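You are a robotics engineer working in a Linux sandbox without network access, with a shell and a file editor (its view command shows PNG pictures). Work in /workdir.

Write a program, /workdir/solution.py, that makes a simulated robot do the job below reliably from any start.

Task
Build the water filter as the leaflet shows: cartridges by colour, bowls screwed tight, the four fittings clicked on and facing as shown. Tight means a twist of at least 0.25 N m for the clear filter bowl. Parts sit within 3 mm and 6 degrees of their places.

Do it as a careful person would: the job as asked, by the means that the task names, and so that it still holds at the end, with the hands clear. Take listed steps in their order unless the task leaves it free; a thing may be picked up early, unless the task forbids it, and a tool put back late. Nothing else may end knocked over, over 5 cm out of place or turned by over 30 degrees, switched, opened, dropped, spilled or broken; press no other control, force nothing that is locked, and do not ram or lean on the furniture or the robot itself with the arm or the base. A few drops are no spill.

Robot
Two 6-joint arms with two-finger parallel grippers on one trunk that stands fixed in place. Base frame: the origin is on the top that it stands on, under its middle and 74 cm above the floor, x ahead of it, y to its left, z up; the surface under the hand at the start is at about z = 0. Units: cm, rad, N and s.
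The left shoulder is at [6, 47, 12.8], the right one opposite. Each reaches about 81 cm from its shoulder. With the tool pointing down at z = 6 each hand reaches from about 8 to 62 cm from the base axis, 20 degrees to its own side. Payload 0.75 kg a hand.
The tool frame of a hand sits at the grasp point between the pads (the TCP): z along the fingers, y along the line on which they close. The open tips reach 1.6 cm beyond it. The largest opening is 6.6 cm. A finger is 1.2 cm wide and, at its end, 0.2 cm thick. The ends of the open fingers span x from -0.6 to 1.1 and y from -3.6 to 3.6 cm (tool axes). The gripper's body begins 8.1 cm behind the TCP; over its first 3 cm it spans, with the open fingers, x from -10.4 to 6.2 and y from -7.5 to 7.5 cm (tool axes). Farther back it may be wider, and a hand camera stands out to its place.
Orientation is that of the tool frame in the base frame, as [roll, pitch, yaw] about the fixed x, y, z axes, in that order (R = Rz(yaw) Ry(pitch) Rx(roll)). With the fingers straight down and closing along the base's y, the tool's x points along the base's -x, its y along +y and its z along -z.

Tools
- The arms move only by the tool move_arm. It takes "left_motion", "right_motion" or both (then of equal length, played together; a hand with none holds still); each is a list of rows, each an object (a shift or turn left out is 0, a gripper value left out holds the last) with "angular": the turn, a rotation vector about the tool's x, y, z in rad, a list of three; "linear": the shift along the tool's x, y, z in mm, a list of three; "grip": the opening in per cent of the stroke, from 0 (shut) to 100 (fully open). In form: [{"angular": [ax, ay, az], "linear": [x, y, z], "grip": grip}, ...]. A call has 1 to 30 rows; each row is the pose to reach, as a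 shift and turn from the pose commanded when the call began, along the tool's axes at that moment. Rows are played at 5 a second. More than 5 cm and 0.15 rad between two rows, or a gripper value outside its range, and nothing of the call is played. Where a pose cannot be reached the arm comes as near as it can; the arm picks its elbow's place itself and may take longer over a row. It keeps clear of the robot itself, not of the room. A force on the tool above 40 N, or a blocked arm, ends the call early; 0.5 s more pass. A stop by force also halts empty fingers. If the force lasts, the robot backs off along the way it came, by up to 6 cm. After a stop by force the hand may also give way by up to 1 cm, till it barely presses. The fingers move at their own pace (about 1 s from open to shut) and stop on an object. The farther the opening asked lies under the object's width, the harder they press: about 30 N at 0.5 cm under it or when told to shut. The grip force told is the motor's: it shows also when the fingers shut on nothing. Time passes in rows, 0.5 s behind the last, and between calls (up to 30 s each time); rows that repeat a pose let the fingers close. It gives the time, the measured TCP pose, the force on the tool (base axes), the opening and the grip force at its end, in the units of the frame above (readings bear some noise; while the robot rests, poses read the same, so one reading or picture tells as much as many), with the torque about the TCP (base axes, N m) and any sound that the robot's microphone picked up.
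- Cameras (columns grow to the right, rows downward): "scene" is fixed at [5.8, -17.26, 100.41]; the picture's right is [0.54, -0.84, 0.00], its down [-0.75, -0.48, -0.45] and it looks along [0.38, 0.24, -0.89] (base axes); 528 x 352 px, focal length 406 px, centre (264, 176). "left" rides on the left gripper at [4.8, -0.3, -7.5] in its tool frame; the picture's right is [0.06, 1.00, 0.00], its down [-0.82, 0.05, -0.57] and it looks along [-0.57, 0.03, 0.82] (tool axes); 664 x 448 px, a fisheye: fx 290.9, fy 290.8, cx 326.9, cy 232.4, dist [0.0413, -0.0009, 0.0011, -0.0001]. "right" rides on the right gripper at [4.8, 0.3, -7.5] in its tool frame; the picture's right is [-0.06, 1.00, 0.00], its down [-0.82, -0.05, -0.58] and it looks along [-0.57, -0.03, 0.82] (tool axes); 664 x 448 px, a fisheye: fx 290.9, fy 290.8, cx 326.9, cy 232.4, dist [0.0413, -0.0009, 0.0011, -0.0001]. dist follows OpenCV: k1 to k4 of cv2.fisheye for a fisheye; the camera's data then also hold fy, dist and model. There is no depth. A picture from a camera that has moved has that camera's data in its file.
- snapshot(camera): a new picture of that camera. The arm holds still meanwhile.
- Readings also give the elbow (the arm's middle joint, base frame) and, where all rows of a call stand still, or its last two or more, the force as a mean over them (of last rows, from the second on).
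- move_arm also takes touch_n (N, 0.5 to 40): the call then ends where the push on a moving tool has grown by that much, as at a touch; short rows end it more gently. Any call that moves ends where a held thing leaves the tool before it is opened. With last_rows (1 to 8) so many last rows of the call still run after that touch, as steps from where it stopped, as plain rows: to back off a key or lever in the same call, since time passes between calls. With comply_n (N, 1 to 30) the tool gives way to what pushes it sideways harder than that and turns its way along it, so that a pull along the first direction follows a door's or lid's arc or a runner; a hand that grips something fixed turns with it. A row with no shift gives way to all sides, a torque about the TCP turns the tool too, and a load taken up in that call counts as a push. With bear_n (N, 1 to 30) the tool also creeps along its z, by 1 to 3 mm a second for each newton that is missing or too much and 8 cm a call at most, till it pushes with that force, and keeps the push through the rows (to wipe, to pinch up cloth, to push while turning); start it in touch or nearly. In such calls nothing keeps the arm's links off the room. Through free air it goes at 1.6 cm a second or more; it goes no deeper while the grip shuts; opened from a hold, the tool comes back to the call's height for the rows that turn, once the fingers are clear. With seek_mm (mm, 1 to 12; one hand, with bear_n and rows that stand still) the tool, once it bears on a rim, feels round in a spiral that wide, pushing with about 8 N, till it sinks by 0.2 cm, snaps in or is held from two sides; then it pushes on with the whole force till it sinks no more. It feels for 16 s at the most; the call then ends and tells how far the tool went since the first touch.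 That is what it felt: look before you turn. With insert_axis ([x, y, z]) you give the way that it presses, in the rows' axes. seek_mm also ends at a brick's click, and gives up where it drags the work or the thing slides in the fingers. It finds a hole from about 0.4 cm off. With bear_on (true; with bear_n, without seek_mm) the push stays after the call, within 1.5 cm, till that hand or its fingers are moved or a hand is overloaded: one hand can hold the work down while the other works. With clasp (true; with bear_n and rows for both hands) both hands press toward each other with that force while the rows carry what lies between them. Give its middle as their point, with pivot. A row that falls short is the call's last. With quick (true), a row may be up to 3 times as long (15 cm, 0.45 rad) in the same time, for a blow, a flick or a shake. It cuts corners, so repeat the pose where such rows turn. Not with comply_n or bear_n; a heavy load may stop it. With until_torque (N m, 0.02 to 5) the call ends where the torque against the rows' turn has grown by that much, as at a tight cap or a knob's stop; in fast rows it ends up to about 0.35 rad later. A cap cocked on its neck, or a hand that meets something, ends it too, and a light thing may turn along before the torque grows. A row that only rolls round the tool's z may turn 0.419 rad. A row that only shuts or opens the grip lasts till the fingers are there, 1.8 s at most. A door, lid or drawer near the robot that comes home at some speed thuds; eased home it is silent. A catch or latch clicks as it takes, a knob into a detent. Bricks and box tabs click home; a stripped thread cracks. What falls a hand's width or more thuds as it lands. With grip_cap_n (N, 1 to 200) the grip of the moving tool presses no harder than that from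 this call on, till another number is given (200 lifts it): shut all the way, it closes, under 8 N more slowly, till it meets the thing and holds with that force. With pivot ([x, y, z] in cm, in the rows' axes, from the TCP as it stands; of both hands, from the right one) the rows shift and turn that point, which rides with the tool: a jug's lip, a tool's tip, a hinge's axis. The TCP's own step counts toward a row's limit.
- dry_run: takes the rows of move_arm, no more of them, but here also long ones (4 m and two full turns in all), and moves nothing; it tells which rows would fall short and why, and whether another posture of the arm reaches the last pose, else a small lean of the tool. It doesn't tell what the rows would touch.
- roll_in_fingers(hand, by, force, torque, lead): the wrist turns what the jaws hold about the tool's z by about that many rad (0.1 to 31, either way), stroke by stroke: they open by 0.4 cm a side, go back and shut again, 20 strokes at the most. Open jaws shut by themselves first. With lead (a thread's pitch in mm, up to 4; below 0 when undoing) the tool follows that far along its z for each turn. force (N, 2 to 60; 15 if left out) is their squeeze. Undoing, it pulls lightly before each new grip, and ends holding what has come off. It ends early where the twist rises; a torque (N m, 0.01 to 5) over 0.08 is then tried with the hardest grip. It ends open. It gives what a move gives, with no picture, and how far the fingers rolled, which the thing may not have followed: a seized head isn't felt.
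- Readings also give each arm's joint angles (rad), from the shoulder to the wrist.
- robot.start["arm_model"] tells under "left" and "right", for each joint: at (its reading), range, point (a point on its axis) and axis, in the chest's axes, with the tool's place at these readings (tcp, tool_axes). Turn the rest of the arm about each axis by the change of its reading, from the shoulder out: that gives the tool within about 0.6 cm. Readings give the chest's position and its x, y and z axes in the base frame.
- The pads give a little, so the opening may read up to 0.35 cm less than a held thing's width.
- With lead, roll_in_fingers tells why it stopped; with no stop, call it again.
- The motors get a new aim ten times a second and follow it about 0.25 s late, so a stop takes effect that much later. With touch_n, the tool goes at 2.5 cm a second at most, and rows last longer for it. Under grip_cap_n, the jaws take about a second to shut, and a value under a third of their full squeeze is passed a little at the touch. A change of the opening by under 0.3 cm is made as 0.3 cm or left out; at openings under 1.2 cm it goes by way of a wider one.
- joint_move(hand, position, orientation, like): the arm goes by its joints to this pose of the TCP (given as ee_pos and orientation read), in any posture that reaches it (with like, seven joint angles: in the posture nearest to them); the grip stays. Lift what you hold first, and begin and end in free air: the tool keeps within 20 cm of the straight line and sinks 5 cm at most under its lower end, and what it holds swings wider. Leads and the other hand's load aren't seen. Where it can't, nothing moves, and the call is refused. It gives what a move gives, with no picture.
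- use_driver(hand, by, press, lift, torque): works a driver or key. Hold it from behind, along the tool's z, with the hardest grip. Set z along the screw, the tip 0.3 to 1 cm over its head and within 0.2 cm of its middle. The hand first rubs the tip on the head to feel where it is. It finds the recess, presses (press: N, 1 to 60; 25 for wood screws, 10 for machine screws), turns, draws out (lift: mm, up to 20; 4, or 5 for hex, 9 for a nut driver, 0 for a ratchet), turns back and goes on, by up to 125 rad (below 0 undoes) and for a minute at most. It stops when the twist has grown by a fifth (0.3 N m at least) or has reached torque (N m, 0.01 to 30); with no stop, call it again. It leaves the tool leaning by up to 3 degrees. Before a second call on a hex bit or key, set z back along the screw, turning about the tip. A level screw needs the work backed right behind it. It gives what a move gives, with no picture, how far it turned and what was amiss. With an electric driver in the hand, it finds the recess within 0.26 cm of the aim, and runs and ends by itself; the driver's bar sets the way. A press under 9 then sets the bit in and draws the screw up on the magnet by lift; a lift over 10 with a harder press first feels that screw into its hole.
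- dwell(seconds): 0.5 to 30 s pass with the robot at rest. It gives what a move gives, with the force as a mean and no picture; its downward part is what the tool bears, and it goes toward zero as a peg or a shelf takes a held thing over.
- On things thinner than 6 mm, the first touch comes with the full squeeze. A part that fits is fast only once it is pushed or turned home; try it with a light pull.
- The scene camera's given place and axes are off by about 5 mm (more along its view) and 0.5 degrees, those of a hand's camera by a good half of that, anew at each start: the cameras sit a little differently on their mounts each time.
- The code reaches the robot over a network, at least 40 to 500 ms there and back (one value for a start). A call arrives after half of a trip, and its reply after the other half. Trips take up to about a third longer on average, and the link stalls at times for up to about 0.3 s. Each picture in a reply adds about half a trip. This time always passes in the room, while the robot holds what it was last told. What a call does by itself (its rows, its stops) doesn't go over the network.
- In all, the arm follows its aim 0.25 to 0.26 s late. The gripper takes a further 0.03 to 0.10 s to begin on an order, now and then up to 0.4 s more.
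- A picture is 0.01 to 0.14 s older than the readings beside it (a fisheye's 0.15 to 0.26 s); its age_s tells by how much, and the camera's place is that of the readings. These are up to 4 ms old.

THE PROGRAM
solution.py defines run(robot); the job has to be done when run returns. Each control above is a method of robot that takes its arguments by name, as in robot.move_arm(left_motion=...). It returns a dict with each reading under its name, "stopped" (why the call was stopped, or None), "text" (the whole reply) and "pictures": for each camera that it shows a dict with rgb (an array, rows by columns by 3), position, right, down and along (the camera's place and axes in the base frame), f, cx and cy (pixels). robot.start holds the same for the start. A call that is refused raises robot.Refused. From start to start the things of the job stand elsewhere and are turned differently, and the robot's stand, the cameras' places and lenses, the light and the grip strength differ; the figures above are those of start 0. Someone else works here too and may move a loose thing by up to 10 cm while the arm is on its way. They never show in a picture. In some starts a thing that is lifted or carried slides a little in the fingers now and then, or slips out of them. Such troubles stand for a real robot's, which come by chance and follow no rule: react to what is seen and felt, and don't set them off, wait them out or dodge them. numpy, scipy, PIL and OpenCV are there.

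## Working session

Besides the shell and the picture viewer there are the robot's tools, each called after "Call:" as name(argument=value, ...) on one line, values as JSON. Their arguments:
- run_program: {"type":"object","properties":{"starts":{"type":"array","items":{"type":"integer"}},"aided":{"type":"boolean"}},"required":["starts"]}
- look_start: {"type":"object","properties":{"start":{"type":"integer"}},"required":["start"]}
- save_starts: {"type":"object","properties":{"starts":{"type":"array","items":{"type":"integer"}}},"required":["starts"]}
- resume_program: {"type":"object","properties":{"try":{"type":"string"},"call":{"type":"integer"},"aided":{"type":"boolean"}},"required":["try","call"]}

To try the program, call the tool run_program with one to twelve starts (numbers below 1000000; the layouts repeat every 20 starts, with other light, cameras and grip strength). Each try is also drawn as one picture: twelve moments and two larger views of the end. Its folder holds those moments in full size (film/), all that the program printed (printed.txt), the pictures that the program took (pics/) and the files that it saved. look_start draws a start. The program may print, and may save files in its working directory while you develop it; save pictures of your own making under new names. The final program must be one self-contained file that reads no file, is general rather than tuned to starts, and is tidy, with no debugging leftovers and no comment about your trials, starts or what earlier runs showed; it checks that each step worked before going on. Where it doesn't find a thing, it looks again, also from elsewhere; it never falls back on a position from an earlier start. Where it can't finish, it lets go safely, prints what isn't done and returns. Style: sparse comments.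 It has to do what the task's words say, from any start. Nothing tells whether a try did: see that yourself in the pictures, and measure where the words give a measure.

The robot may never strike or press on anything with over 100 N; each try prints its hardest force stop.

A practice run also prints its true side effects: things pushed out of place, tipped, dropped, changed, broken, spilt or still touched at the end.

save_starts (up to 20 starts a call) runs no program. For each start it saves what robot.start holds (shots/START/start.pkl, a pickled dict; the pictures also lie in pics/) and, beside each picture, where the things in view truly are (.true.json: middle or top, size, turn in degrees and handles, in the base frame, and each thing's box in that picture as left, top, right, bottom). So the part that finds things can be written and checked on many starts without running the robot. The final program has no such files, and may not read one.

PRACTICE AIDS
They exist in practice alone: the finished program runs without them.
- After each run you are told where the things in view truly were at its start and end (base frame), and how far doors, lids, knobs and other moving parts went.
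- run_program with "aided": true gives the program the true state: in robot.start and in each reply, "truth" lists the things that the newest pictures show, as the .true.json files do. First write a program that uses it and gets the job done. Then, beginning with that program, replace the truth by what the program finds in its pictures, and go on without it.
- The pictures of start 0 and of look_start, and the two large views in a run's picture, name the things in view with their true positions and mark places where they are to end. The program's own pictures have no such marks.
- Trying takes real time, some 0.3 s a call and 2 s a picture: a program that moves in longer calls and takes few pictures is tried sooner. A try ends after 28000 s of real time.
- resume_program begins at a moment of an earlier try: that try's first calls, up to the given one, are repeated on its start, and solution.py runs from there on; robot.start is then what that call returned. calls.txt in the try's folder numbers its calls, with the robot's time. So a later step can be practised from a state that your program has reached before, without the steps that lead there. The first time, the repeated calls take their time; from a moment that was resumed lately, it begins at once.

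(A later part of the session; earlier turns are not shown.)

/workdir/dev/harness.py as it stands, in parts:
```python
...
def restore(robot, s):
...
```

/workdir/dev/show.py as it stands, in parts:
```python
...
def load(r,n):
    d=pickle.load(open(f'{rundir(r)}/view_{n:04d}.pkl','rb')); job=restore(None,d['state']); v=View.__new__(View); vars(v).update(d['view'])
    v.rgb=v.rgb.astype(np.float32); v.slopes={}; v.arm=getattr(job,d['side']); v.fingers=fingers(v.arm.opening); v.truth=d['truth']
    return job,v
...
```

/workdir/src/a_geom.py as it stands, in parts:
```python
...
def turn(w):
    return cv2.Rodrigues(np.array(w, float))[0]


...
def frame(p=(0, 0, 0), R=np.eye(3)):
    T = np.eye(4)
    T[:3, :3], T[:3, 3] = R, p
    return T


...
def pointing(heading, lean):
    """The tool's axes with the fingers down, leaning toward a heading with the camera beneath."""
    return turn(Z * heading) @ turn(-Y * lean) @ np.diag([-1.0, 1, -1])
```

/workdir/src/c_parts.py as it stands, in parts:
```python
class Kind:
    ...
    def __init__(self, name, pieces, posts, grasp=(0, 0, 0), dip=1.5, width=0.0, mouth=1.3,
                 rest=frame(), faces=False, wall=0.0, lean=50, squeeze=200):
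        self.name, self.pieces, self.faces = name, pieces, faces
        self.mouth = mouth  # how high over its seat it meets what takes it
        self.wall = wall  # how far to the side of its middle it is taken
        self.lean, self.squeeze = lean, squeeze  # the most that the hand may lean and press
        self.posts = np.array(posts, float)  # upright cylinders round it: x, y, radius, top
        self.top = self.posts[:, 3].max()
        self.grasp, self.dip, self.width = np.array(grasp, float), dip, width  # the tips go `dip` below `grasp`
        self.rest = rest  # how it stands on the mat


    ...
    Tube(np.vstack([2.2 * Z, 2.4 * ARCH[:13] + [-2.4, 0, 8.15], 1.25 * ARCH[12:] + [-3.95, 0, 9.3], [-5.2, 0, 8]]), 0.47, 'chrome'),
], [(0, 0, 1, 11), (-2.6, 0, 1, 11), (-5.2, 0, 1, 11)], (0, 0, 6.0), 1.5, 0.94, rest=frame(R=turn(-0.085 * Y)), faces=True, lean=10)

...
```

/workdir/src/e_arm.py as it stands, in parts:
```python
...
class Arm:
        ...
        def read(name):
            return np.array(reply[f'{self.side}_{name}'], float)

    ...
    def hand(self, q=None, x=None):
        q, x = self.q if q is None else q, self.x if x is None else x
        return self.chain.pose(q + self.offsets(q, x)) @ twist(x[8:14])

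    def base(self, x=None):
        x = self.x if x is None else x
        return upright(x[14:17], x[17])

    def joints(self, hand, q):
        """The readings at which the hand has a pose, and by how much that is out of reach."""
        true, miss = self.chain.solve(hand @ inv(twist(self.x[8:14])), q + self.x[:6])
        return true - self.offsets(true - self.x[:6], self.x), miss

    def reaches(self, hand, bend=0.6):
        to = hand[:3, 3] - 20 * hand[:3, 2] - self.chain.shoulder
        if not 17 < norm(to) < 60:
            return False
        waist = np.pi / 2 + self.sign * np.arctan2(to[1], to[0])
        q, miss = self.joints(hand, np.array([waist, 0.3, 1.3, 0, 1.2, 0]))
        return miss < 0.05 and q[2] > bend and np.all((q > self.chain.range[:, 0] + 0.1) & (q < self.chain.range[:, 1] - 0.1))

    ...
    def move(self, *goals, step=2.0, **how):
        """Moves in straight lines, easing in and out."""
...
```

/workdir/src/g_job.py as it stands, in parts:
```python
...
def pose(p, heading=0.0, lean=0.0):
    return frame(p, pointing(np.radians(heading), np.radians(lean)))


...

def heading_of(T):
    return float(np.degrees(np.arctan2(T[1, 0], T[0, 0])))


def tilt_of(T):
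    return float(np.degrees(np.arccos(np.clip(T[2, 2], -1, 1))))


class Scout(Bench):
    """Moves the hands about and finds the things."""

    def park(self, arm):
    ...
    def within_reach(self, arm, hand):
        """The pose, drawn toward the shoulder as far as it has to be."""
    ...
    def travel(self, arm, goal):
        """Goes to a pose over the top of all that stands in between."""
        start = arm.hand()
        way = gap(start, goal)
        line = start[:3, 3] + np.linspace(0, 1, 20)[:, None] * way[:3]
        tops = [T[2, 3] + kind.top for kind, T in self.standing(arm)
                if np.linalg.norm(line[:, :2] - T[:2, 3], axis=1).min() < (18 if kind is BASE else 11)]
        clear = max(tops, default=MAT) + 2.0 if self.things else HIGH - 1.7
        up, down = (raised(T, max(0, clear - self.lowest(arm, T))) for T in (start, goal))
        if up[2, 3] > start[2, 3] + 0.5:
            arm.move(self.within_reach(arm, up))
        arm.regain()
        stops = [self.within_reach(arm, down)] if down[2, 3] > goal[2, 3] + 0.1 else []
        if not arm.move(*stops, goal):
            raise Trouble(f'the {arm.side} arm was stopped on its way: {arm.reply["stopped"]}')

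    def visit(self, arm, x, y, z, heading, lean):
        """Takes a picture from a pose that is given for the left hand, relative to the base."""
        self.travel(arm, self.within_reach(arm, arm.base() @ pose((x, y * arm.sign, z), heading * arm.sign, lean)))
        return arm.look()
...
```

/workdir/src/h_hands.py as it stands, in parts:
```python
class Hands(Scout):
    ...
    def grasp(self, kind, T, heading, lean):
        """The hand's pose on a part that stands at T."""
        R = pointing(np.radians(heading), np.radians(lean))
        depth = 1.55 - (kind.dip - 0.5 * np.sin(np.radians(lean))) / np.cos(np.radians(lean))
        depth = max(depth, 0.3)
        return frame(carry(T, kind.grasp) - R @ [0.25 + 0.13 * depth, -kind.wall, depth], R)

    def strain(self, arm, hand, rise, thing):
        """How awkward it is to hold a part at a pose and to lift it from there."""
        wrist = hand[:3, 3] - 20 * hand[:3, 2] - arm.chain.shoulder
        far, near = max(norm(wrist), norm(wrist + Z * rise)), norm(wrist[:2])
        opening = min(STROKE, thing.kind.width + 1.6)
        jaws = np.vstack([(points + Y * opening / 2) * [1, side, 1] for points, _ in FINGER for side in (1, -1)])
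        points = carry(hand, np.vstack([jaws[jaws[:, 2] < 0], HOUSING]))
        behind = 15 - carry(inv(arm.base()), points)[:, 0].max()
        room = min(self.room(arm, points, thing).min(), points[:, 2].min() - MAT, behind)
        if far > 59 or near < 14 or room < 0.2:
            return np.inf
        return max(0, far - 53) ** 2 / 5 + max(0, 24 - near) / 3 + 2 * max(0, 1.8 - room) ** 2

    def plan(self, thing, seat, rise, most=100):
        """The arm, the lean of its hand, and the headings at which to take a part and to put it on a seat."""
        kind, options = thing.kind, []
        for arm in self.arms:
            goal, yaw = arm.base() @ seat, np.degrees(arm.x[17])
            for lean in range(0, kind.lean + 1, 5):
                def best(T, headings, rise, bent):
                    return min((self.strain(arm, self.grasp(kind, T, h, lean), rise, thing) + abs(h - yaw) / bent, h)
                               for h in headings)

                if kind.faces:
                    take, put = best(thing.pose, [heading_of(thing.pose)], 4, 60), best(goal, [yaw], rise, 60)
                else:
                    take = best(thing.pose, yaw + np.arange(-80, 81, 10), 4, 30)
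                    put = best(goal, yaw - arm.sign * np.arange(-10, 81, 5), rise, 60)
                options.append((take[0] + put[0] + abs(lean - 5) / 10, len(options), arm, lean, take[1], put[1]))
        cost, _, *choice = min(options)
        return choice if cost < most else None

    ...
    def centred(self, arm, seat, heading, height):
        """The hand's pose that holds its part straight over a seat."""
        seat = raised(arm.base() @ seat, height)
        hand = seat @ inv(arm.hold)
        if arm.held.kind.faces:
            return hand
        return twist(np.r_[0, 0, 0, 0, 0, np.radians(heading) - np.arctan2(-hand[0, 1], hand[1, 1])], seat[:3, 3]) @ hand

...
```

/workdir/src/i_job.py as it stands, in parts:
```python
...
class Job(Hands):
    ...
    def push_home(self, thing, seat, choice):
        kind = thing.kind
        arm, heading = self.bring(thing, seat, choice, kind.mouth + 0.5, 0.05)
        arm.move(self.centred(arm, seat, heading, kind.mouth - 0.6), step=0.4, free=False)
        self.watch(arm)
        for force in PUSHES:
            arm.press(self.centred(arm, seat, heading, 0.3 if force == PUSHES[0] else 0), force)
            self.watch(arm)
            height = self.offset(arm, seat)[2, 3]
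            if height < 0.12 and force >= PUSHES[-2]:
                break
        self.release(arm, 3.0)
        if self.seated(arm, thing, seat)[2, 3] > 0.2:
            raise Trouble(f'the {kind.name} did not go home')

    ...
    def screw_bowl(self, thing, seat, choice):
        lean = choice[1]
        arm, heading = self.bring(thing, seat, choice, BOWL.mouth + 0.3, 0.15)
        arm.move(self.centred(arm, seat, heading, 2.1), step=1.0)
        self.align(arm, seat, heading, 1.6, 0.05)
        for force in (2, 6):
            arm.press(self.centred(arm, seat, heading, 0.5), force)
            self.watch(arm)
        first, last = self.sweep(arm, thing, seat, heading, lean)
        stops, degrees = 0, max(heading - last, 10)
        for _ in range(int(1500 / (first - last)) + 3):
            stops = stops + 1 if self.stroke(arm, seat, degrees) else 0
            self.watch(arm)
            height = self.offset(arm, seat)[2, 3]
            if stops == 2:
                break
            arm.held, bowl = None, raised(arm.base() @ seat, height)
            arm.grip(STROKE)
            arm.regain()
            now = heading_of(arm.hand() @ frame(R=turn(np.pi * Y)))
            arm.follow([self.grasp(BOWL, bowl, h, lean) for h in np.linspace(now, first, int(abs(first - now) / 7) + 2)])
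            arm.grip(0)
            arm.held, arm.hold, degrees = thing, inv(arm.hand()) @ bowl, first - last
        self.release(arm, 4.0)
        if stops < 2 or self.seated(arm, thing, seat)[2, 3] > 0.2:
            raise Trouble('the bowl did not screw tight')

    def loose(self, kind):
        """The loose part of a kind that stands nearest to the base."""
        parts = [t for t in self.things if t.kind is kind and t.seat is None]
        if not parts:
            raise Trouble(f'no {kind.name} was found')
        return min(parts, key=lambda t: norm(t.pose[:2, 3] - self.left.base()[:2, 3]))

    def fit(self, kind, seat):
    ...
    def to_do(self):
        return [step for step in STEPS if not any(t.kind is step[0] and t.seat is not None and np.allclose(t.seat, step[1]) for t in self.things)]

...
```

```bash
cd /workdir && grep -v "settle\|joint_move\|fit [0-9]* base\|snapshot" runs/023_start0/log.txt | cut -c1-210 | head -150
```

```text
CHECKPOINT 0696 696 clock 0
===== inlet elbow [-4.41 11.6   2.6 ]
696 plan (inlet elbow[26.41  5.28  1.1 ] [-4.41 11.6   2.6 ] 2.10 100) -> (left 5 0.62 1.18)
  # 697 [1.8s 1415] move_arm 8  [35.42, 0.98, 17.56] F [0.3, -1.2, -0.1] T [0.02, 0.09, 0.02] o 5.36 0.0  
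  # 698 [2.6s 1419] move_arm 17  [26.97, 5.63, 7.07] F [-2.4, 5.0, -1.5] T [-0.29, -0.05, 0.0] o 5.36 0.1  
698 travel (left [26.66  6.09  6.91]) -> None
      fit 699 inlet elbow 0.94 103 |x|=0.4 [ 0.21 -0.31  0.1  -0.02 -0.07  0.02]
  # 702 [1.6s 1425] move_arm 8  [27.18, 5.39, 4.21] F [-1.7, 2.5, -1.9] T [-0.32, -0.04, -0.03] o 5.36 0.0  
      fit 703 inlet elbow 0.79 112 |x|=0.7 [-0.02  0.07 -0.1   0.57 -0.26  0.17]
  # 706 [5.1s 1430] move_arm 3 {'grip_cap_n': 200} [27.16, 5.39, 3.84] F [2.4, -4.0, -0.6] T [0.31, 0.03, 0.07] o 3.5 29.8  
  # 707 [4.7s 1432] move_arm 7  [27.23, 5.3, 6.35] F [1.3, -0.6, -1.2] T [-0.14, 0.0, 0.02] o 3.5 30.0  
      fit 708 inlet elbow 0.92 118 |x|=0.7 [-0.19 -0.29  0.17 -0.03  0.17 -0.54]
708 watch (left) -> None
   held [26.69  4.9   3.58] hold [ 0.52 -0.79  2.78] tilt 0.4 truth ('grey inlet elbow', [27.3, 5.9, 5.1], -89.0, 0)
708 pick (left inlet elbow[26.57  5.06  1.1 ] 0.62 5) -> None
  # 709 [3.5s 1436] move_arm 11  [27.32, 5.22, 18.8] F [-1.4, 1.4, -2.2] T [-0.09, 0.0, -0.02] o 3.5 30.4  
  # 710 [4.5s 1440] move_arm 15  [35.79, 9.27, 9.16] F [2.1, -2.9, -1.0] T [0.04, -0.07, -0.03] o 3.5 30.1  
710 travel (left [35.26  9.52  9.24]) -> None
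      fit 711 inlet elbow 0.84 107 |x|=0.5 [ 0.06 -0.2   0.05 -0.19  0.01  0.38]
711 watch (left) -> None
   held [35.13  8.76  6.34] hold [ 0.54 -0.79  2.79] tilt 0.5 truth ('grey inlet elbow', [35.8, 9.8, 7.9], -90.0, 1)
711 offset (left [-4.41 11.6   2.6 ]) -> [0.12 0.03 2.61]
      fit 715 inlet elbow 0.81 104 |x|=0.3 [ 0.04 -0.09 -0.02 -0.1  -0.09  0.23]
715 watch (left) -> None
   held [35.14  8.65  5.59] hold [ 0.54 -0.79  2.8 ] tilt 0.6 truth ('grey inlet elbow', [35.7, 9.7, 7.1], -89.0, 1)
715 offset (left [-4.41 11.6   2.6 ]) -> [ 0.12 -0.07  1.85]
717 align (left [-4.41 11.6   2.6 ] 1.18 1.80 0.05) -> None
  # 718 [6.1s 1450] move_arm 7  [35.68, 9.33, 7.13] F [-5.5, 5.5, -3.0] T [-0.26, -0.24, -0.05] o 3.5 29.9  
      fit 719 inlet elbow 0.82 104 |x|=0.2 [ 0.01 -0.01  0.    0.01 -0.04 -0.17]
719 watch (left) -> None
   held [35.04  8.77  4.36] hold [ 0.53 -0.79  2.8 ] tilt 0.3 truth ('grey inlet elbow', [35.6, 9.8, 5.9], -89.0, 1)
  # 720 [18.0s 1454] move_arm 13  [35.73, 9.23, 6.58] F [0.4, -1.0, 1.3] T [0.0, -0.07, -0.04] o 3.5 30.0  
720 press ([35.28  9.56  6.65] 6) -> True
      fit 721 inlet elbow 0.87 111 |x|=0.3 [-0.08  0.11  0.08  0.24  0.09  0.01]
721 watch (left) -> None
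   held [35.06  8.68  3.79] hold [ 0.53 -0.8   2.81] tilt 0.6 truth ('grey inlet elbow', [35.7, 9.7, 5.3], -89.0, 1)
721 offset (left [-4.41 11.6   2.6 ]) -> [ 0.05 -0.04  0.05]
  # 722 [16.8s 1458] move_arm 13  [35.65, 9.23, 6.61] F [0.6, 0.8, -0.3] T [-0.16, -0.17, -0.05] o 3.5 30.0  
722 press ([35.26  9.56  6.67] 12) -> True
      fit 723 inlet elbow 0.82 103 |x|=0.1 [ 0.    0.02  0.    0.05 -0.01 -0.03]
723 watch (left) -> None
   held [35.    8.71  3.8 ] hold [ 0.53 -0.8   2.81] tilt 0.1 truth ('grey inlet elbow', [35.6, 9.8, 5.3], -89.0, 0)
723 offset (left [-4.41 11.6   2.6 ]) -> [-0.01 -0.02  0.07]
  # 724 [17.2s 1462] move_arm 13  [35.66, 9.25, 6.61] F [-3.2, 4.0, -3.2] T [-0.24, -0.23, -0.05] o 3.5 29.8  
724 press ([35.26  9.55  6.67] 20) -> True
      fit 725 inlet elbow 0.81 104 |x|=0.1 [ 0.04 -0.07 -0.06 -0.1  -0.03 -0.01]
725 watch (left) -> None
   held [35.    8.73  3.81] hold [ 0.54 -0.8   2.8 ] tilt 0.2 truth ('grey inlet elbow', [35.6, 9.8, 5.3], -89.0, 0)
725 offset (left [-4.41 11.6   2.6 ]) -> [-0.01  0.01  0.07]
  # 726 [6.1s 1465] move_arm 3 {'grip_cap_n': 200} [35.71, 9.21, 6.65] F [-0.9, 2.1, -3.1] T [-0.22, -0.21, -0.04] o 5.2 0.0  
  # 727 [1.5s 1468] move_arm 8  [35.75, 9.26, 9.49] F [1.6, -2.0, -0.5] T [-0.14, -0.18, -0.03] o 5.2 0.0  
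727 release (left 2.80) -> None
      fit 728 inlet elbow 0.90 97 |x|=0.8 [-0.07  0.07  0.73  0.15 -0.09 -0.09]
728 seated (left inlet elbow[34.99  8.74  3.88] [-4.41 11.6   2.6 ]) -> [-0.02  0.02  0.15]
  # 729 [1.6s 1470] move_arm 3 {'grip_cap_n': 200} [35.75, 9.27, 9.51] F [1.0, -0.9, -0.4] T [-0.12, -0.13, -0.03] o 0.0 23.3  
  # 733 [11.5s 1477] move_arm 13  [36.11, 8.52, 8.45] F [-0.3, -0.8, -0.3] T [0.23, 0.07, 0.04] o 0.0 23.6  heard: snap
733 press ([35.67  8.73  8.55] 12) -> True
  # 734 [5.3s 1480] move_arm 7  [36.08, 8.4, 10.98] F [2.8, -2.6, 0.2] T [0.15, 0.21, 0.01] o 0.0 23.6  
  # 735 [1.6s 1482] move_arm 3 {'grip_cap_n': 200} [36.1, 8.35, 11.0] F [-0.4, 1.3, -1.6] T [-0.16, -0.19, -0.03] o 6.6 0.1  
      fit 736 inlet elbow 0.85 82 |x|=0.3 [-0.02  0.05  0.22  0.11 -0.1  -0.04]
736 seated (left inlet elbow[35.    8.73  3.78] [-4.41 11.6   2.6 ]) -> [-0.    0.01  0.04]
736 fit (inlet elbow [-4.41 11.6   2.6 ]) -> None
CHECKPOINT 0736 736 clock 1481.9
===== lever [-4.41 -4.3   2.6 ]
736 plan (lever[ 28.05 -12.47   1.1 ] [-4.41 -4.3   2.6 ] 2.10 100) -> (right 5 0.48 1.01)
  # 737 [1.9s 1485] move_arm 7  [36.09, 8.36, 17.51] F [-3.7, 5.8, -3.4] T [-0.24, -0.07, -0.02] o 6.6 0.0  
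  # 738 [3.4s 1491] move_arm 23  [24.64, 35.97, 24.81] F [0.8, -0.2, -1.0] T [0.02, 0.09, -0.01] o 6.6 0.1  
738 travel (left [24. 36. 25.]) -> None
  # 739 [4.4s 1497] move_arm 26  [28.07, -11.69, 7.14] F [3.0, 3.8, 0.6] T [-0.26, 0.15, -0.03] o 3.77 0.0  
739 travel (right [ 28.32 -12.47   6.71]) -> None
      fit 740 lever 0.97 87 |x|=1.0 [ 0.56  0.08 -0.79  0.05  0.08 -0.01]
  # 743 [1.8s 1502] move_arm 8  [28.7, -11.79, 3.73] F [-1.5, -4.1, -3.0] T [0.27, -0.16, 0.07] o 3.77 0.1  
      fit 744 lever 0.95 113 |x|=0.2 [-0.05  0.01 -0.15  0.05  0.09  0.06]
  # 747 [2.0s 1507] move_arm 3 {'grip_cap_n': 200} [28.61, -11.7, 3.38] F [-1.6, -2.8, 0.2] T [0.3, -0.09, 0.0] o 1.91 30.2  
  # 748 [8.4s 1510] move_arm 7  [28.61, -11.68, 5.86] F [3.9, 5.5, -0.6] T [-0.16, 0.16, -0.03] o 1.91 29.6  
      fit 749 lever 0.78 87 |x|=0.8 [-0.08  0.35 -0.22  0.54  0.09 -0.36]
749 watch (right) -> None
   held [ 28.45 -12.41   3.43] hold [ 0.36 -0.05  2.1 ] tilt 0.8 truth ('red filter lever', [27.7, -12.2, 5.0], -89.0, 0)
749 pick (right lever[ 28.48 -12.4    0.91] 0.48 5) -> None
  # 750 [4.3s 1513] move_arm 11  [28.45, -11.76, 18.28] F [-1.0, -1.0, -1.4] T [-0.02, 0.12, -0.01] o 1.91 29.8  
  # 751 [5.5s 1518] move_arm 16  [35.75, -6.44, 8.46] F [3.0, 2.8, -1.4] T [0.06, 0.03, -0.01] o 1.91 30.0  
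751 travel (right [35.88 -7.16  8.34]) -> None
      fit 752 lever 0.90 100 |x|=0.2 [-0.02  0.02 -0.04  0.07 -0.08 -0.11]
752 watch (right) -> None
   held [35.63 -7.09  6.04] hold [ 0.34 -0.05  2.09] tilt 0.4 truth ('red filter lever', [34.8, -6.9, 7.6], -89.0, 1)
752 offset (right [-4.41 -4.3   2.6 ]) -> [-0.08  0.07  2.53]
      fit 756 lever 0.86 97 |x|=0.1 [-0.01 -0.07  0.03  0.08  0.    0.07]
756 watch (right) -> None
   held [35.65 -7.25  5.21] hold [ 0.34 -0.06  2.1 ] tilt 0.4 truth ('red filter lever', [34.8, -7.0, 6.8], -89.0, 1)
756 offset (right [-4.41 -4.3   2.6 ]) -> [-0.06 -0.09  1.7 ]
758 align (right [-4.41 -4.3   2.6 ] 1.01 1.80 0.05) -> None
  # 759 [7.1s 1527] move_arm 8  [35.76, -6.5, 6.62] F [-0.5, -2.1, -1.9] T [0.02, -0.13, -0.04] o 1.91 30.4  
      fit 760 lever 0.91 98 |x|=0.6 [-0.06  0.03  0.02 -0.54 -0.1   0.08]
760 watch (right) -> None
   held [35.69 -7.14  4.19] hold [ 0.3  -0.03  2.11] tilt 1.1 truth ('red filter lever', [34.8, -7.0, 5.8], -89.0, 1)
  # 761 [17.0s 1532] move_arm 13  [35.75, -6.49, 6.08] F [1.1, 0.0, -1.7] T [0.11, -0.22, 0.03] o 1.91 29.7  
761 press ([35.85 -7.15  5.74] 6) -> True
      fit 762 lever 0.87 94 |x|=0.1 [ 0.03  0.03 -0.03 -0.03  0.   -0.02]
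762 watch (right) -> None
   held [35.69 -7.15  3.64] hold [ 0.31 -0.02  2.1 ] tilt 0.0 truth ('red filter lever', [34.8, -7.0, 5.2], -89.0, 0)
762 offset (right [-4.41 -4.3   2.6 ]) -> [-0.03  0.01  0.13]
  # 763 [15.6s 1536] move_arm 13  [35.75, -6.51, 6.12] F [-4.6, -6.3, -4.7] T [0.33, -0.18, 0.0] o 1.91 30.3  
763 press ([35.86 -7.15  5.73] 12) -> True
      fit 764 lever 0.92 98 |x|=0.1 [-0.02 -0.02  0.05 -0.09 -0.03  0.05]
764 watch (right) -> None
   held [35.71 -7.19  3.7 ] hold [ 0.3  -0.02  2.12] tilt 0.1 truth ('red filter lever', [34.9, -7.0, 5.3], -89.0, 0)
764 offset (right [-4.41 -4.3   2.6 ]) -> [-0.01 -0.03  0.19]
  # 765 [17.5s 1540] move_arm 13  [35.8, -6.43, 6.06] F [2.0, 2.7, 1.3] T [-0.05, 0.01, 0.03] o 1.91 30.4  
765 press ([35.86 -7.15  5.74] 20) -> True
      fit 766 lever 0.92 97 |x|=0.1 [ 0.   -0.02 -0.02 -0.07  0.03 -0.01]
766 watch (right) -> None
   held [35.74 -7.11  3.63] hold [ 0.31 -0.02  2.11] tilt 0.2 truth ('red filter lever', [34.9, -6.9, 5.2], -88.0, 1)
766 offset (right [-4.41 -4.3   2.6 ]) -> [0.03 0.05 0.12]
  # 767 [5.8s 1542] move_arm 3 {'grip_cap_n': 200} [35.78, -6.4, 6.08] F [2.5, 2.9, -0.9] T [-0.3, 0.14, -0.02] o 3.61 0.0  
  # 768 [1.7s 1545] move_arm 9  [35.73, -6.38, 9.64] F [-6.6, -7.1, -4.1] T [0.23, -0.15, 0.02] o 3.61 0.1  
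768 release (right 3.30) -> None
      fit 769 lever 0.96 89 |x|=0.5 [ 0.2   0.1   0.4  -0.09 -0.03 -0.18]
769 seated (right lever[35.76 -7.14  3.59] [-4.41 -4.3   2.6 ]) -> [0.05 0.02 0.08]
  # 770 [1.3s 1548] move_arm 3 {'grip_cap_n': 200} [35.77, -6.36, 9.7] F [-2.1, -2.9, -2.3] T [0.12, -0.01, 0.0] o 0.0 23.6  
  # 773 [10.4s 1554] move_arm 13  [36.25, -6.55, 8.51] F [1.6, 1.3, 1.5] T [0.06, -0.08, 0.01] o 0.0 23.2  
773 press ([36.37 -7.15  8.12] 12) -> True
  # 774 [15.0s 1557] move_arm 13  [36.22, -6.6, 8.52] F [1.5, 1.7, 0.1] T [-0.18, 0.09, 0.02] o 0.0 23.8  
774 press ([36.37 -7.15  8.12] 18) -> True
  # 775 [13.1s 1561] move_arm 13  [36.25, -6.57, 8.4] F [-1.1, 0.0, -1.2] T [0.06, 0.08, 0.0] o 0.0 23.5  heard: snap
775 press ([36.37 -7.15  8.12] 24) -> True
  # 776 [2.6s 1563] move_arm 7  [36.28, -6.46, 11.22] F [-5.7, -8.0, -2.6] T [0.24, -0.11, 0.03] o 0.0 23.1  
  # 777 [1.2s 1565] move_arm 3 {'grip_cap_n': 200} [36.3, -6.44, 11.24] F [-2.6, -4.5, -1.3] T [0.06, -0.02, 0.02] o 6.6 0.1  
      fit 778 lever 0.94 81 |x|=0.6 [ 0.2   0.01 -0.18 -0.05 -0.19 -0.53]
778 seated (right lever[35.77 -7.16  3.48] [-4.41 -4.3   2.6 ]) -> [ 0.05  0.   -0.04]
778 fit (lever [-4.41 -4.3   2.6 ]) -> None
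CHECKPOINT 0778 778 clock 1565.2
===== spout [ -4.41 -11.6    2.6 ]
778 plan (spout[ 31.55 -24.43   0.99] [ -4.41 -11.6    2.6 ] 2.10 100) -> (right 5 1.08 1.06)
  # 779 [1.6s 1568] move_arm 7  [36.22, -6.47, 17.62] F [-4.5, -6.3, -4.3] T [0.27, -0.17, 0.04] o 2.69 0.0  
  # 780 [2.8s 1573] move_arm 17  [31.32, -23.85, 15.13] F [-2.2, -3.6, -2.8] T [0.29, -0.21, 0.03] o 2.69 0.1  
780 travel (right [ 31.29 -24.52  14.79]) -> None
      fit 781 spout 0.81 56 |x|=1.0 [-0.46 -0.23  0.45 -0.52  0.37 -0.37]
  # 784 [2.8s 1580] move_arm 15  [30.99, -23.94, 8.11] F [-4.1, -3.1, -1.5] T [0.0, -0.09, -0.03] o 2.69 0.0  
      fit 785 spout 0.91 29 |x|=0.4 [ 0.21 -0.1  -0.26 -0.04  0.23 -0.01]
  # 790 [5.4s 1587] move_arm 3 {'grip_cap_n': 200} [31.15, -23.93, 7.61] F [-0.9, 0.0, -0.5] T [0.15, -0.1, 0.06] o 0.87 30.0  
  # 791 [6.5s 1589] move_arm 7  [31.09, -23.91, 9.96] F [2.6, 3.1, -0.5] T [-0.2, 0.13, -0.01] o 0.87 30.2  
      fit 792 spout 0.71 36 |x|=2.0 [ 0.47  0.63 -0.59 -0.28 -0.6  -1.67]
792 watch (right) -> None
   held [ 31.33 -24.54   3.56] hold [0.13 0.03 6.13] tilt 6.3 truth None
792 pick (right spout[ 31.24 -24.63   1.02] 1.08 5) -> None
  # 793 [3.5s 1593] move_arm 11  [31.01, -23.9, 22.39] F [4.1, 5.0, 4.1] T [-0.26, 0.16, -0.03] o 0.87 30.0  
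  # 794 [4.6s 1598] move_arm 17  [36.18, -13.78, 12.63] F [-0.2, 0.9, -1.7] T [-0.07, 0.08, -0.03] o 0.87 29.8  
794 travel (right [ 36.2  -14.46  12.33]) -> None
      fit 795 spout 0.84 43 |x|=1.4 [-0.99  0.16  0.01  0.02 -0.94 -0.09]
795 watch (right) -> None
```

View /workdir/runs/023_start0/film.png

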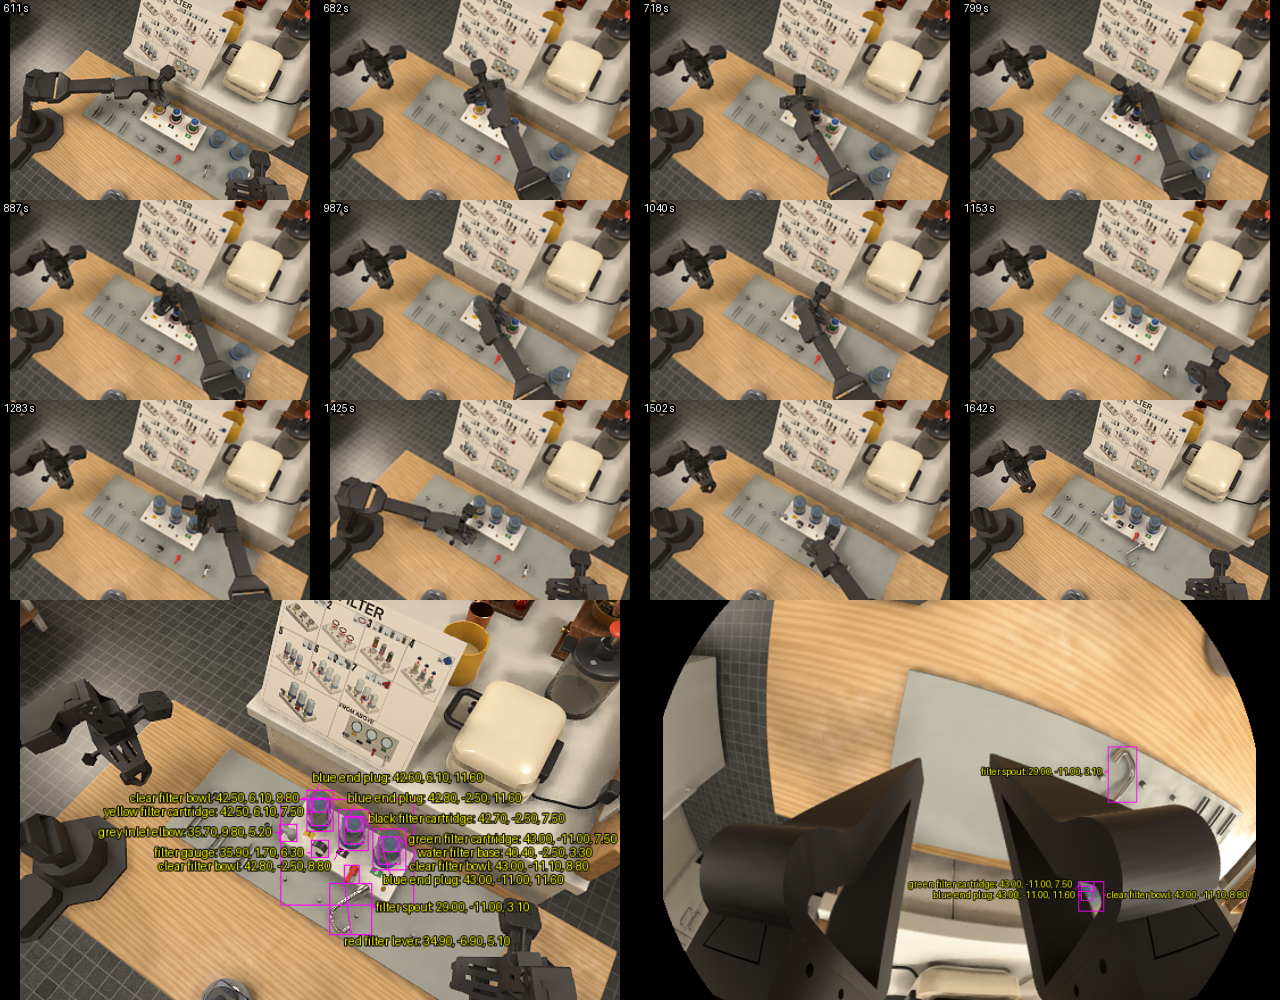

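```bash
cd /workdir
awk '/^795 watch/,0' runs/023_start0/log.txt | grep -v "settle\|fit [0-9]* base\|snapshot" | cut -c1-200 | head -32; python3 dev/show.py 23 781 785 792 795 802 805 -s 1.25 -c 3 --crop 165 0 500 448
```

```text
795 watch (right) -> None
   held [ 36.46 -14.41   6.21] hold [-0.55  0.04  6.13] tilt 3.8 truth None
795 offset (right [ -4.41 -11.6    2.6 ]) -> [0.6  0.05 2.7 ]
  # 796 [1.9s 1600] joint_move 0 {'hand': 'right'} [36.05, -13.89, 11.68] F [-8.8, -7.8, -4.5] T [0.17, -0.3, 0.0] o 0.87 30.3  
  # 797 [1.4s 1601] joint_move 0 {'hand': 'right'} [36.03, -13.89, 11.7] F [-2.8, -2.3, -1.9] T [0.03, -0.14, -0.03] o 0.87 29.7  
      fit 798 spout 0.82 41 |x|=0.3 [-0.21  0.03  0.16  0.02  0.1   0.05]
798 watch (right) -> None
   held [ 35.88 -14.53   5.26] hold [-0.55  0.04  6.17] tilt 0.4 truth None
798 offset (right [ -4.41 -11.6    2.6 ]) -> [ 0.02 -0.06  1.75]
  # 799 [1.6s 1603] joint_move 0 {'hand': 'right'} [36.04, -13.85, 11.76] F [10.7, 9.5, -1.0] T [0.04, 0.02, 0.04] o 0.87 30.3  
  # 800 [1.2s 1604] joint_move 0 {'hand': 'right'} [35.97, -13.85, 11.78] F [10.6, 10.8, -0.1] T [-0.29, 0.19, 0.03] o 0.87 30.0  
  # 801 [1.3s 1605] joint_move 0 {'hand': 'right'} [35.97, -13.86, 11.78] F [-0.1, -0.5, -2.2] T [0.03, -0.16, -0.01] o 0.87 30.2  
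801 align (right [ -4.41 -11.6    2.6 ] 1.06 1.80 0.05) -> None
  # 802 [7.3s 1607] move_arm 7  [36.03, -13.77, 11.42] F [3.8, 3.2, 9.3] T [-0.22, 0.25, -0.01] o 0.87 29.4  
      fit 803 spout 0.84 27 |x|=1.2 [-0.05  0.21 -0.62  0.63  0.64  0.32]
803 watch (right) -> None
   held [ 35.68 -14.44   5.11] hold [-0.27 -0.06  6.04] tilt 2.4 truth None
  # 804 [19.3s 1612] move_arm 13  [35.92, -13.89, 11.4] F [-9.8, -9.0, 7.9] T [-0.03, -0.09, -0.06] o 0.87 30.2  
804 press ([ 35.88 -14.49   9.65] 6) -> True
      fit 805 spout 0.63 19 |x|=1.0 [ 0.65  0.05 -0.63  0.08 -0.45  0.14]
      fit 805 spout 0.62 18 |x|=0.6 [ 0.4  -0.03 -0.29 -0.01 -0.33  0.1 ]
!! 805 watch: Lost the spout is not seen in the hand
   held [ 35.93 -14.4    5.09] hold [-0.27 -0.06  6.04] tilt 1.5 truth None
  # 806 [11.2s 1615] move_arm 3 {'grip_cap_n': 200} [35.97, -13.93, 11.41] F [2.7, 3.0, 1.4] T [-0.22, 0.28, 0.02] o 2.58 0.2  
  # 807 [1.7s 1618] move_arm 8  [35.91, -13.96, 14.51] F [0.6, 1.4, 0.7] T [-0.18, 0.11, 0.0] o 2.58 0.0  
807 release (right 3.00) -> None
  # 808 [1.3s 1619] move_arm 5  [35.86, -14.03, 17.48] F [-0.1, -0.6, -2.2] T [-0.06, -0.06, 0.01] o 2.58 0.1  
  # 809 [1.2s 1621] move_arm 5  [33.71, -13.89, 19.86] F [-1.3, -0.2, -1.7] T [-0.06, -0.03, -0.05] o 2.58 0.1  
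809 travel (right [ 33.93 -14.4   19.5 ]) -> None
      fit 810 spout 0.00 0 |x|=0.0 [0. 0. 0. 0. 0. 0.]
      fit 810 spout 0.00 0 |x|=0.0 [0. 0. 0. 0. 0. 0.]
      fit 810 spout 0.00 0 |x|=0.0 [0. 0. 0. 0. 0. 0.]
```

View /workdir/v/a.png

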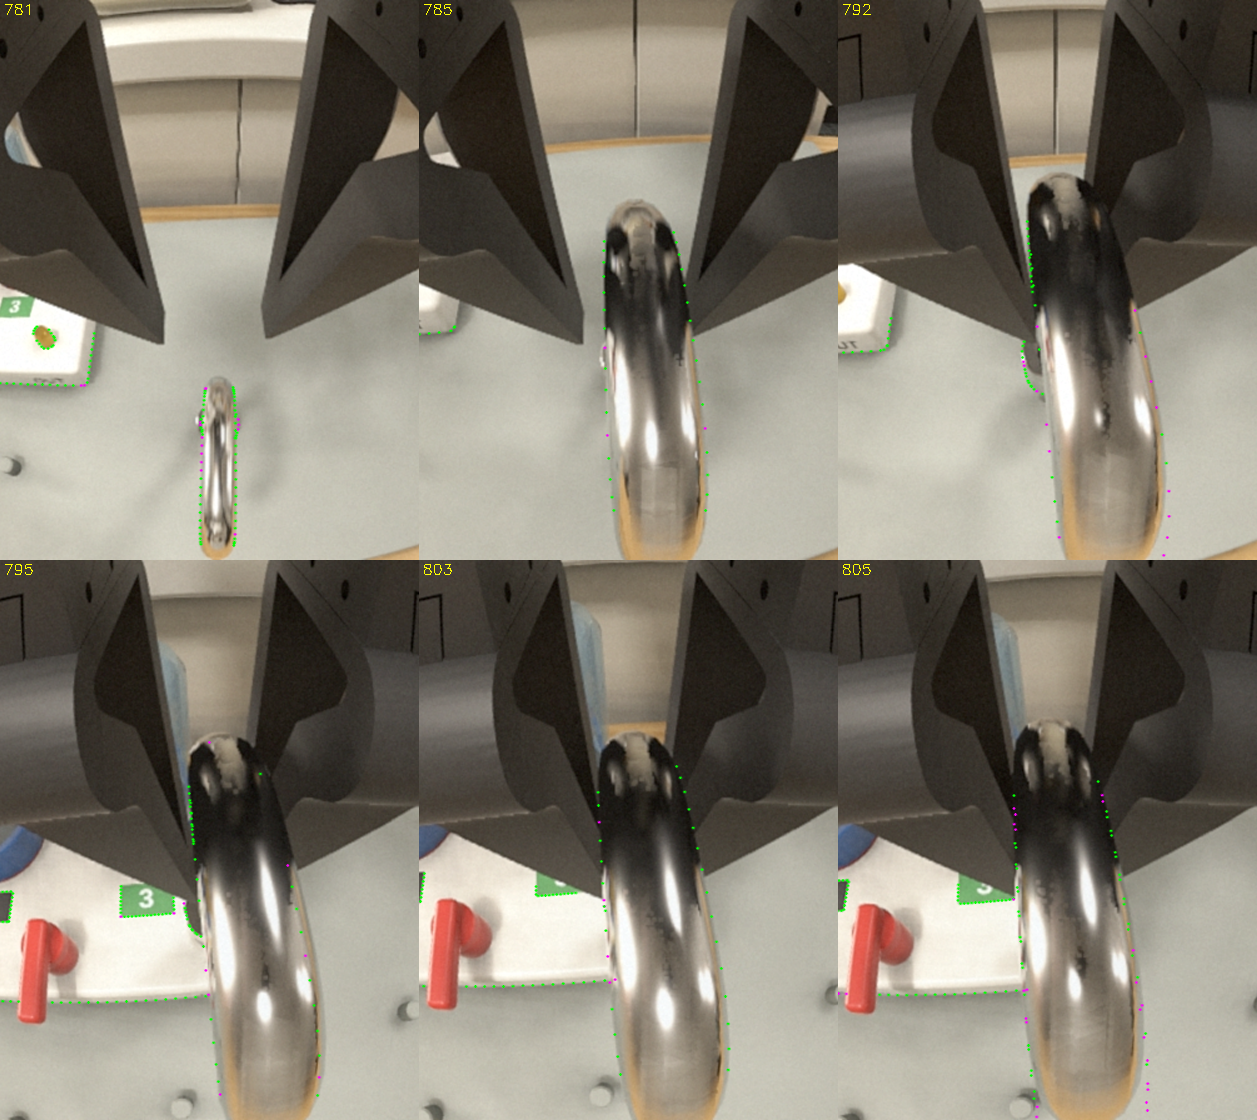

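```bash
cd /workdir && python3 - <<'E'
p='src/c_parts.py'; s=open(p).read()
s=s.replace("""                 rest=frame(), faces=False, wall=0.0, lean=50, squeeze=200):
        self.name, self.pieces, self.faces = name, pieces, faces
""","""                 rest=frame(), faces=False, wall=0.0, lean=50, squeeze=200, behind=False):
        self.name, self.pieces, self.faces = name, pieces, faces
        self.behind = behind  # taken with the camera on its far side
""")
s=s.replace("(0, 0, 6.0), 1.5, 0.94, rest=frame(R=turn(-0.085 * Y)), faces=True, lean=10)","(0, 0, 3.75), 1.3, 0.94,\n    rest=frame(R=turn(-0.095 * Y)), faces=True, lean=15, behind=True)")
open(p,'w').write(s)

p='src/g_job.py'; s=open(p).read()
s=s.replace("""        stops = [self.within_reach(arm, down)] if down[2, 3] > goal[2, 3] + 0.1 else []
        if not arm.move(*stops, goal):
""","""        stops = [self.within_reach(arm, down)] if down[2, 3] > goal[2, 3] + 0.1 else []
        if abs(arm.roll(goal) - arm.roll(start)) > 120:
            middle = (up[:3, 3] + down[:3, 3]) / 2
            heading = arm.outward(middle) + (arm.roll(goal) + arm.roll(start)) / 2
            stops.insert(0, self.within_reach(arm, pose(middle, heading)))
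        if not arm.move(*stops, goal):
""")
s=s.replace("""def heading_of(T):
    return float(np.degrees(np.arctan2(T[1, 0], T[0, 0])))


def tilt_of(T):
    return float(np.degrees(np.arccos(np.clip(T[2, 2], -1, 1))))


""","")
open(p,'w').write(s)

p='src/a_geom.py'; s=open(p).read()
s=s.rstrip()+'''


def heading_of(T):
    """Where a part or a hand faces, in degrees, going by its y axis."""
    return float(np.degrees(np.arctan2(-T[0, 1], T[1, 1])))


def tilt_of(T):
    return float(np.degrees(np.arccos(np.clip(T[2, 2], -1, 1))))
'''
open(p,'w').write(s)

p='src/e_arm.py'; s=open(p).read()
s=s.replace("""    def reaches(self, hand, bend=0.6):""","""    def outward(self, point):
        \"\"\"The heading from the shoulder to a point.\"\"\"
        to = point - self.chain.shoulder
        return float(np.degrees(np.arctan2(to[1], to[0])))

    def roll(self, hand):
        return (heading_of(hand) - self.outward(hand[:3, 3]) + 180) % 360 - 180

    def reaches(self, hand, bend=0.6):""")
s=s.replace("np.array([waist, 0.3, 1.3, 0, 1.2, 0]))","np.array([waist, 0.3, 1.3, 0, 1.2, -np.radians(self.roll(hand))]))")
open(p,'w').write(s)

p='src/h_hands.py'; s=open(p).read()
s=s.replace("""        \"\"\"The hand's pose on a part that stands at T.\"\"\"
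        R = pointing(np.radians(heading), np.radians(lean))
""","""        \"\"\"The hand's pose on a part that stands at T. One that faces somewhere sets the heading itself.\"\"\"
        R = pointing(np.radians(heading), np.radians(lean))
        if kind.faces:
            R = T[:3, :3] @ (pointing(np.pi, -np.radians(lean)) if kind.behind else pointing(0, np.radians(lean)))
""")
s=s.replace("if far > 59 or near < 14 or room < 0.2:","if far > 59 or near < 14 or room < 0.2 or abs(arm.roll(hand)) > 165:")
s=s.replace("best(thing.pose, [heading_of(thing.pose)], 4, 60)","best(thing.pose, [yaw], 4, 60)")
s=s.replace("""        kind = thing.kind

        def goal():
            return self.grasp(kind, thing.pose, heading_of(thing.pose) if kind.faces else heading, lean)
""","""        kind = thing.kind

        def goal():
            return self.grasp(kind, thing.pose, heading, lean)
""")
s=s.replace("np.radians(heading) - np.arctan2(-hand[0, 1], hand[1, 1])]","np.radians(heading - heading_of(hand))]")
open(p,'w').write(s)
p='src/i_job.py'; s=open(p).read()
s=s.replace("now = heading_of(arm.hand() @ frame(R=turn(np.pi * Y)))","now = heading_of(arm.hand())")
open(p,'w').write(s)
E
python3 - <<'E'
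import sys; sys.path.insert(0,'/workdir/dev')
from show import *
job=restore(None,pickle.load(open('runs/023_start0/ck_0778.pkl','rb'))); arm=job.right
kind,seat,_=job.to_do()[0]; t=job.loose(kind); c=job.plan(t,seat,2.1); print(c)
for lean in (0,5,10,15):
    for T in (t.pose,arm.base()@seat):
        h=job.grasp(kind,T,0,lean); print(lean,h[:3,3],round(arm.roll(h)),round(job.strain(arm,h,2,t),2),arm.reaches(h),arm.joints(h,np.array([0.8,.3,1.3,0,1.2,-np.radians(arm.roll(h))])))
print(arm.q,arm.roll(arm.hand()),job.left.q,job.left.roll(job.left.hand()),arm.chain.range)
E
```

```text
[<vis.Arm object at 0x7f974e418410>, 5, np.float64(1.0609514175941377), np.float64(1.0609514175941377)]
0 [ 30.91 -24.5    4.99] 139 0.0 True (array([ 0.77,  0.06,  2.13, -0.06,  0.85, -2.36]), 8.490750208631543e-05)
0 [ 35.57 -14.47   7.56] 133 1.62 True (array([ 0.84,  0.36,  1.59,  0.01,  1.17, -2.34]), 0.00018448952976819026)
5 [ 30.89 -24.5    4.97] 139 0.0 True (array([ 0.81,  0.02,  2.18, -0.15,  0.78, -2.26]), 0.0004764514124358094)
5 [ 35.54 -14.47   7.54] 133 0.35 True (array([ 0.87,  0.32,  1.65, -0.07,  1.09, -2.27]), 0.00019792570720329668)
10 [ 30.86 -24.5    4.95] 139 0.0 True (array([ 0.85, -0.  ,  2.23, -0.27,  0.71, -2.13]), 2.132495941128564e-06)
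10 [ 35.51 -14.47   7.52] 133 0.0 True (array([ 0.9 ,  0.29,  1.7 , -0.15,  1.01, -2.2 ]), 0.0003556433501604068)
15 [ 30.83 -24.5    4.94] 139 0.0 True (array([ 0.89, -0.02,  2.28, -0.41,  0.66, -1.98]), 2.2316361854236497e-05)
15 [ 35.48 -14.47   7.51] 133 0.0 True (array([ 0.93,  0.27,  1.76, -0.25,  0.94, -2.11]), 2.094602150893887e-06)
[ 0.95  0.49  1.27 -0.06  1.3   0.93] -51.78832030460319 [ 0.55 -0.48  1.97 -0.02  1.64  0.24] 11.455607764604764 [[-3.05  3.05]
 [-1.82  1.22]
 [ 0.03  3.11]
 [-3.05  3.05]
 [-1.83  2.2 ]
 [-3.05  3.05]]
```

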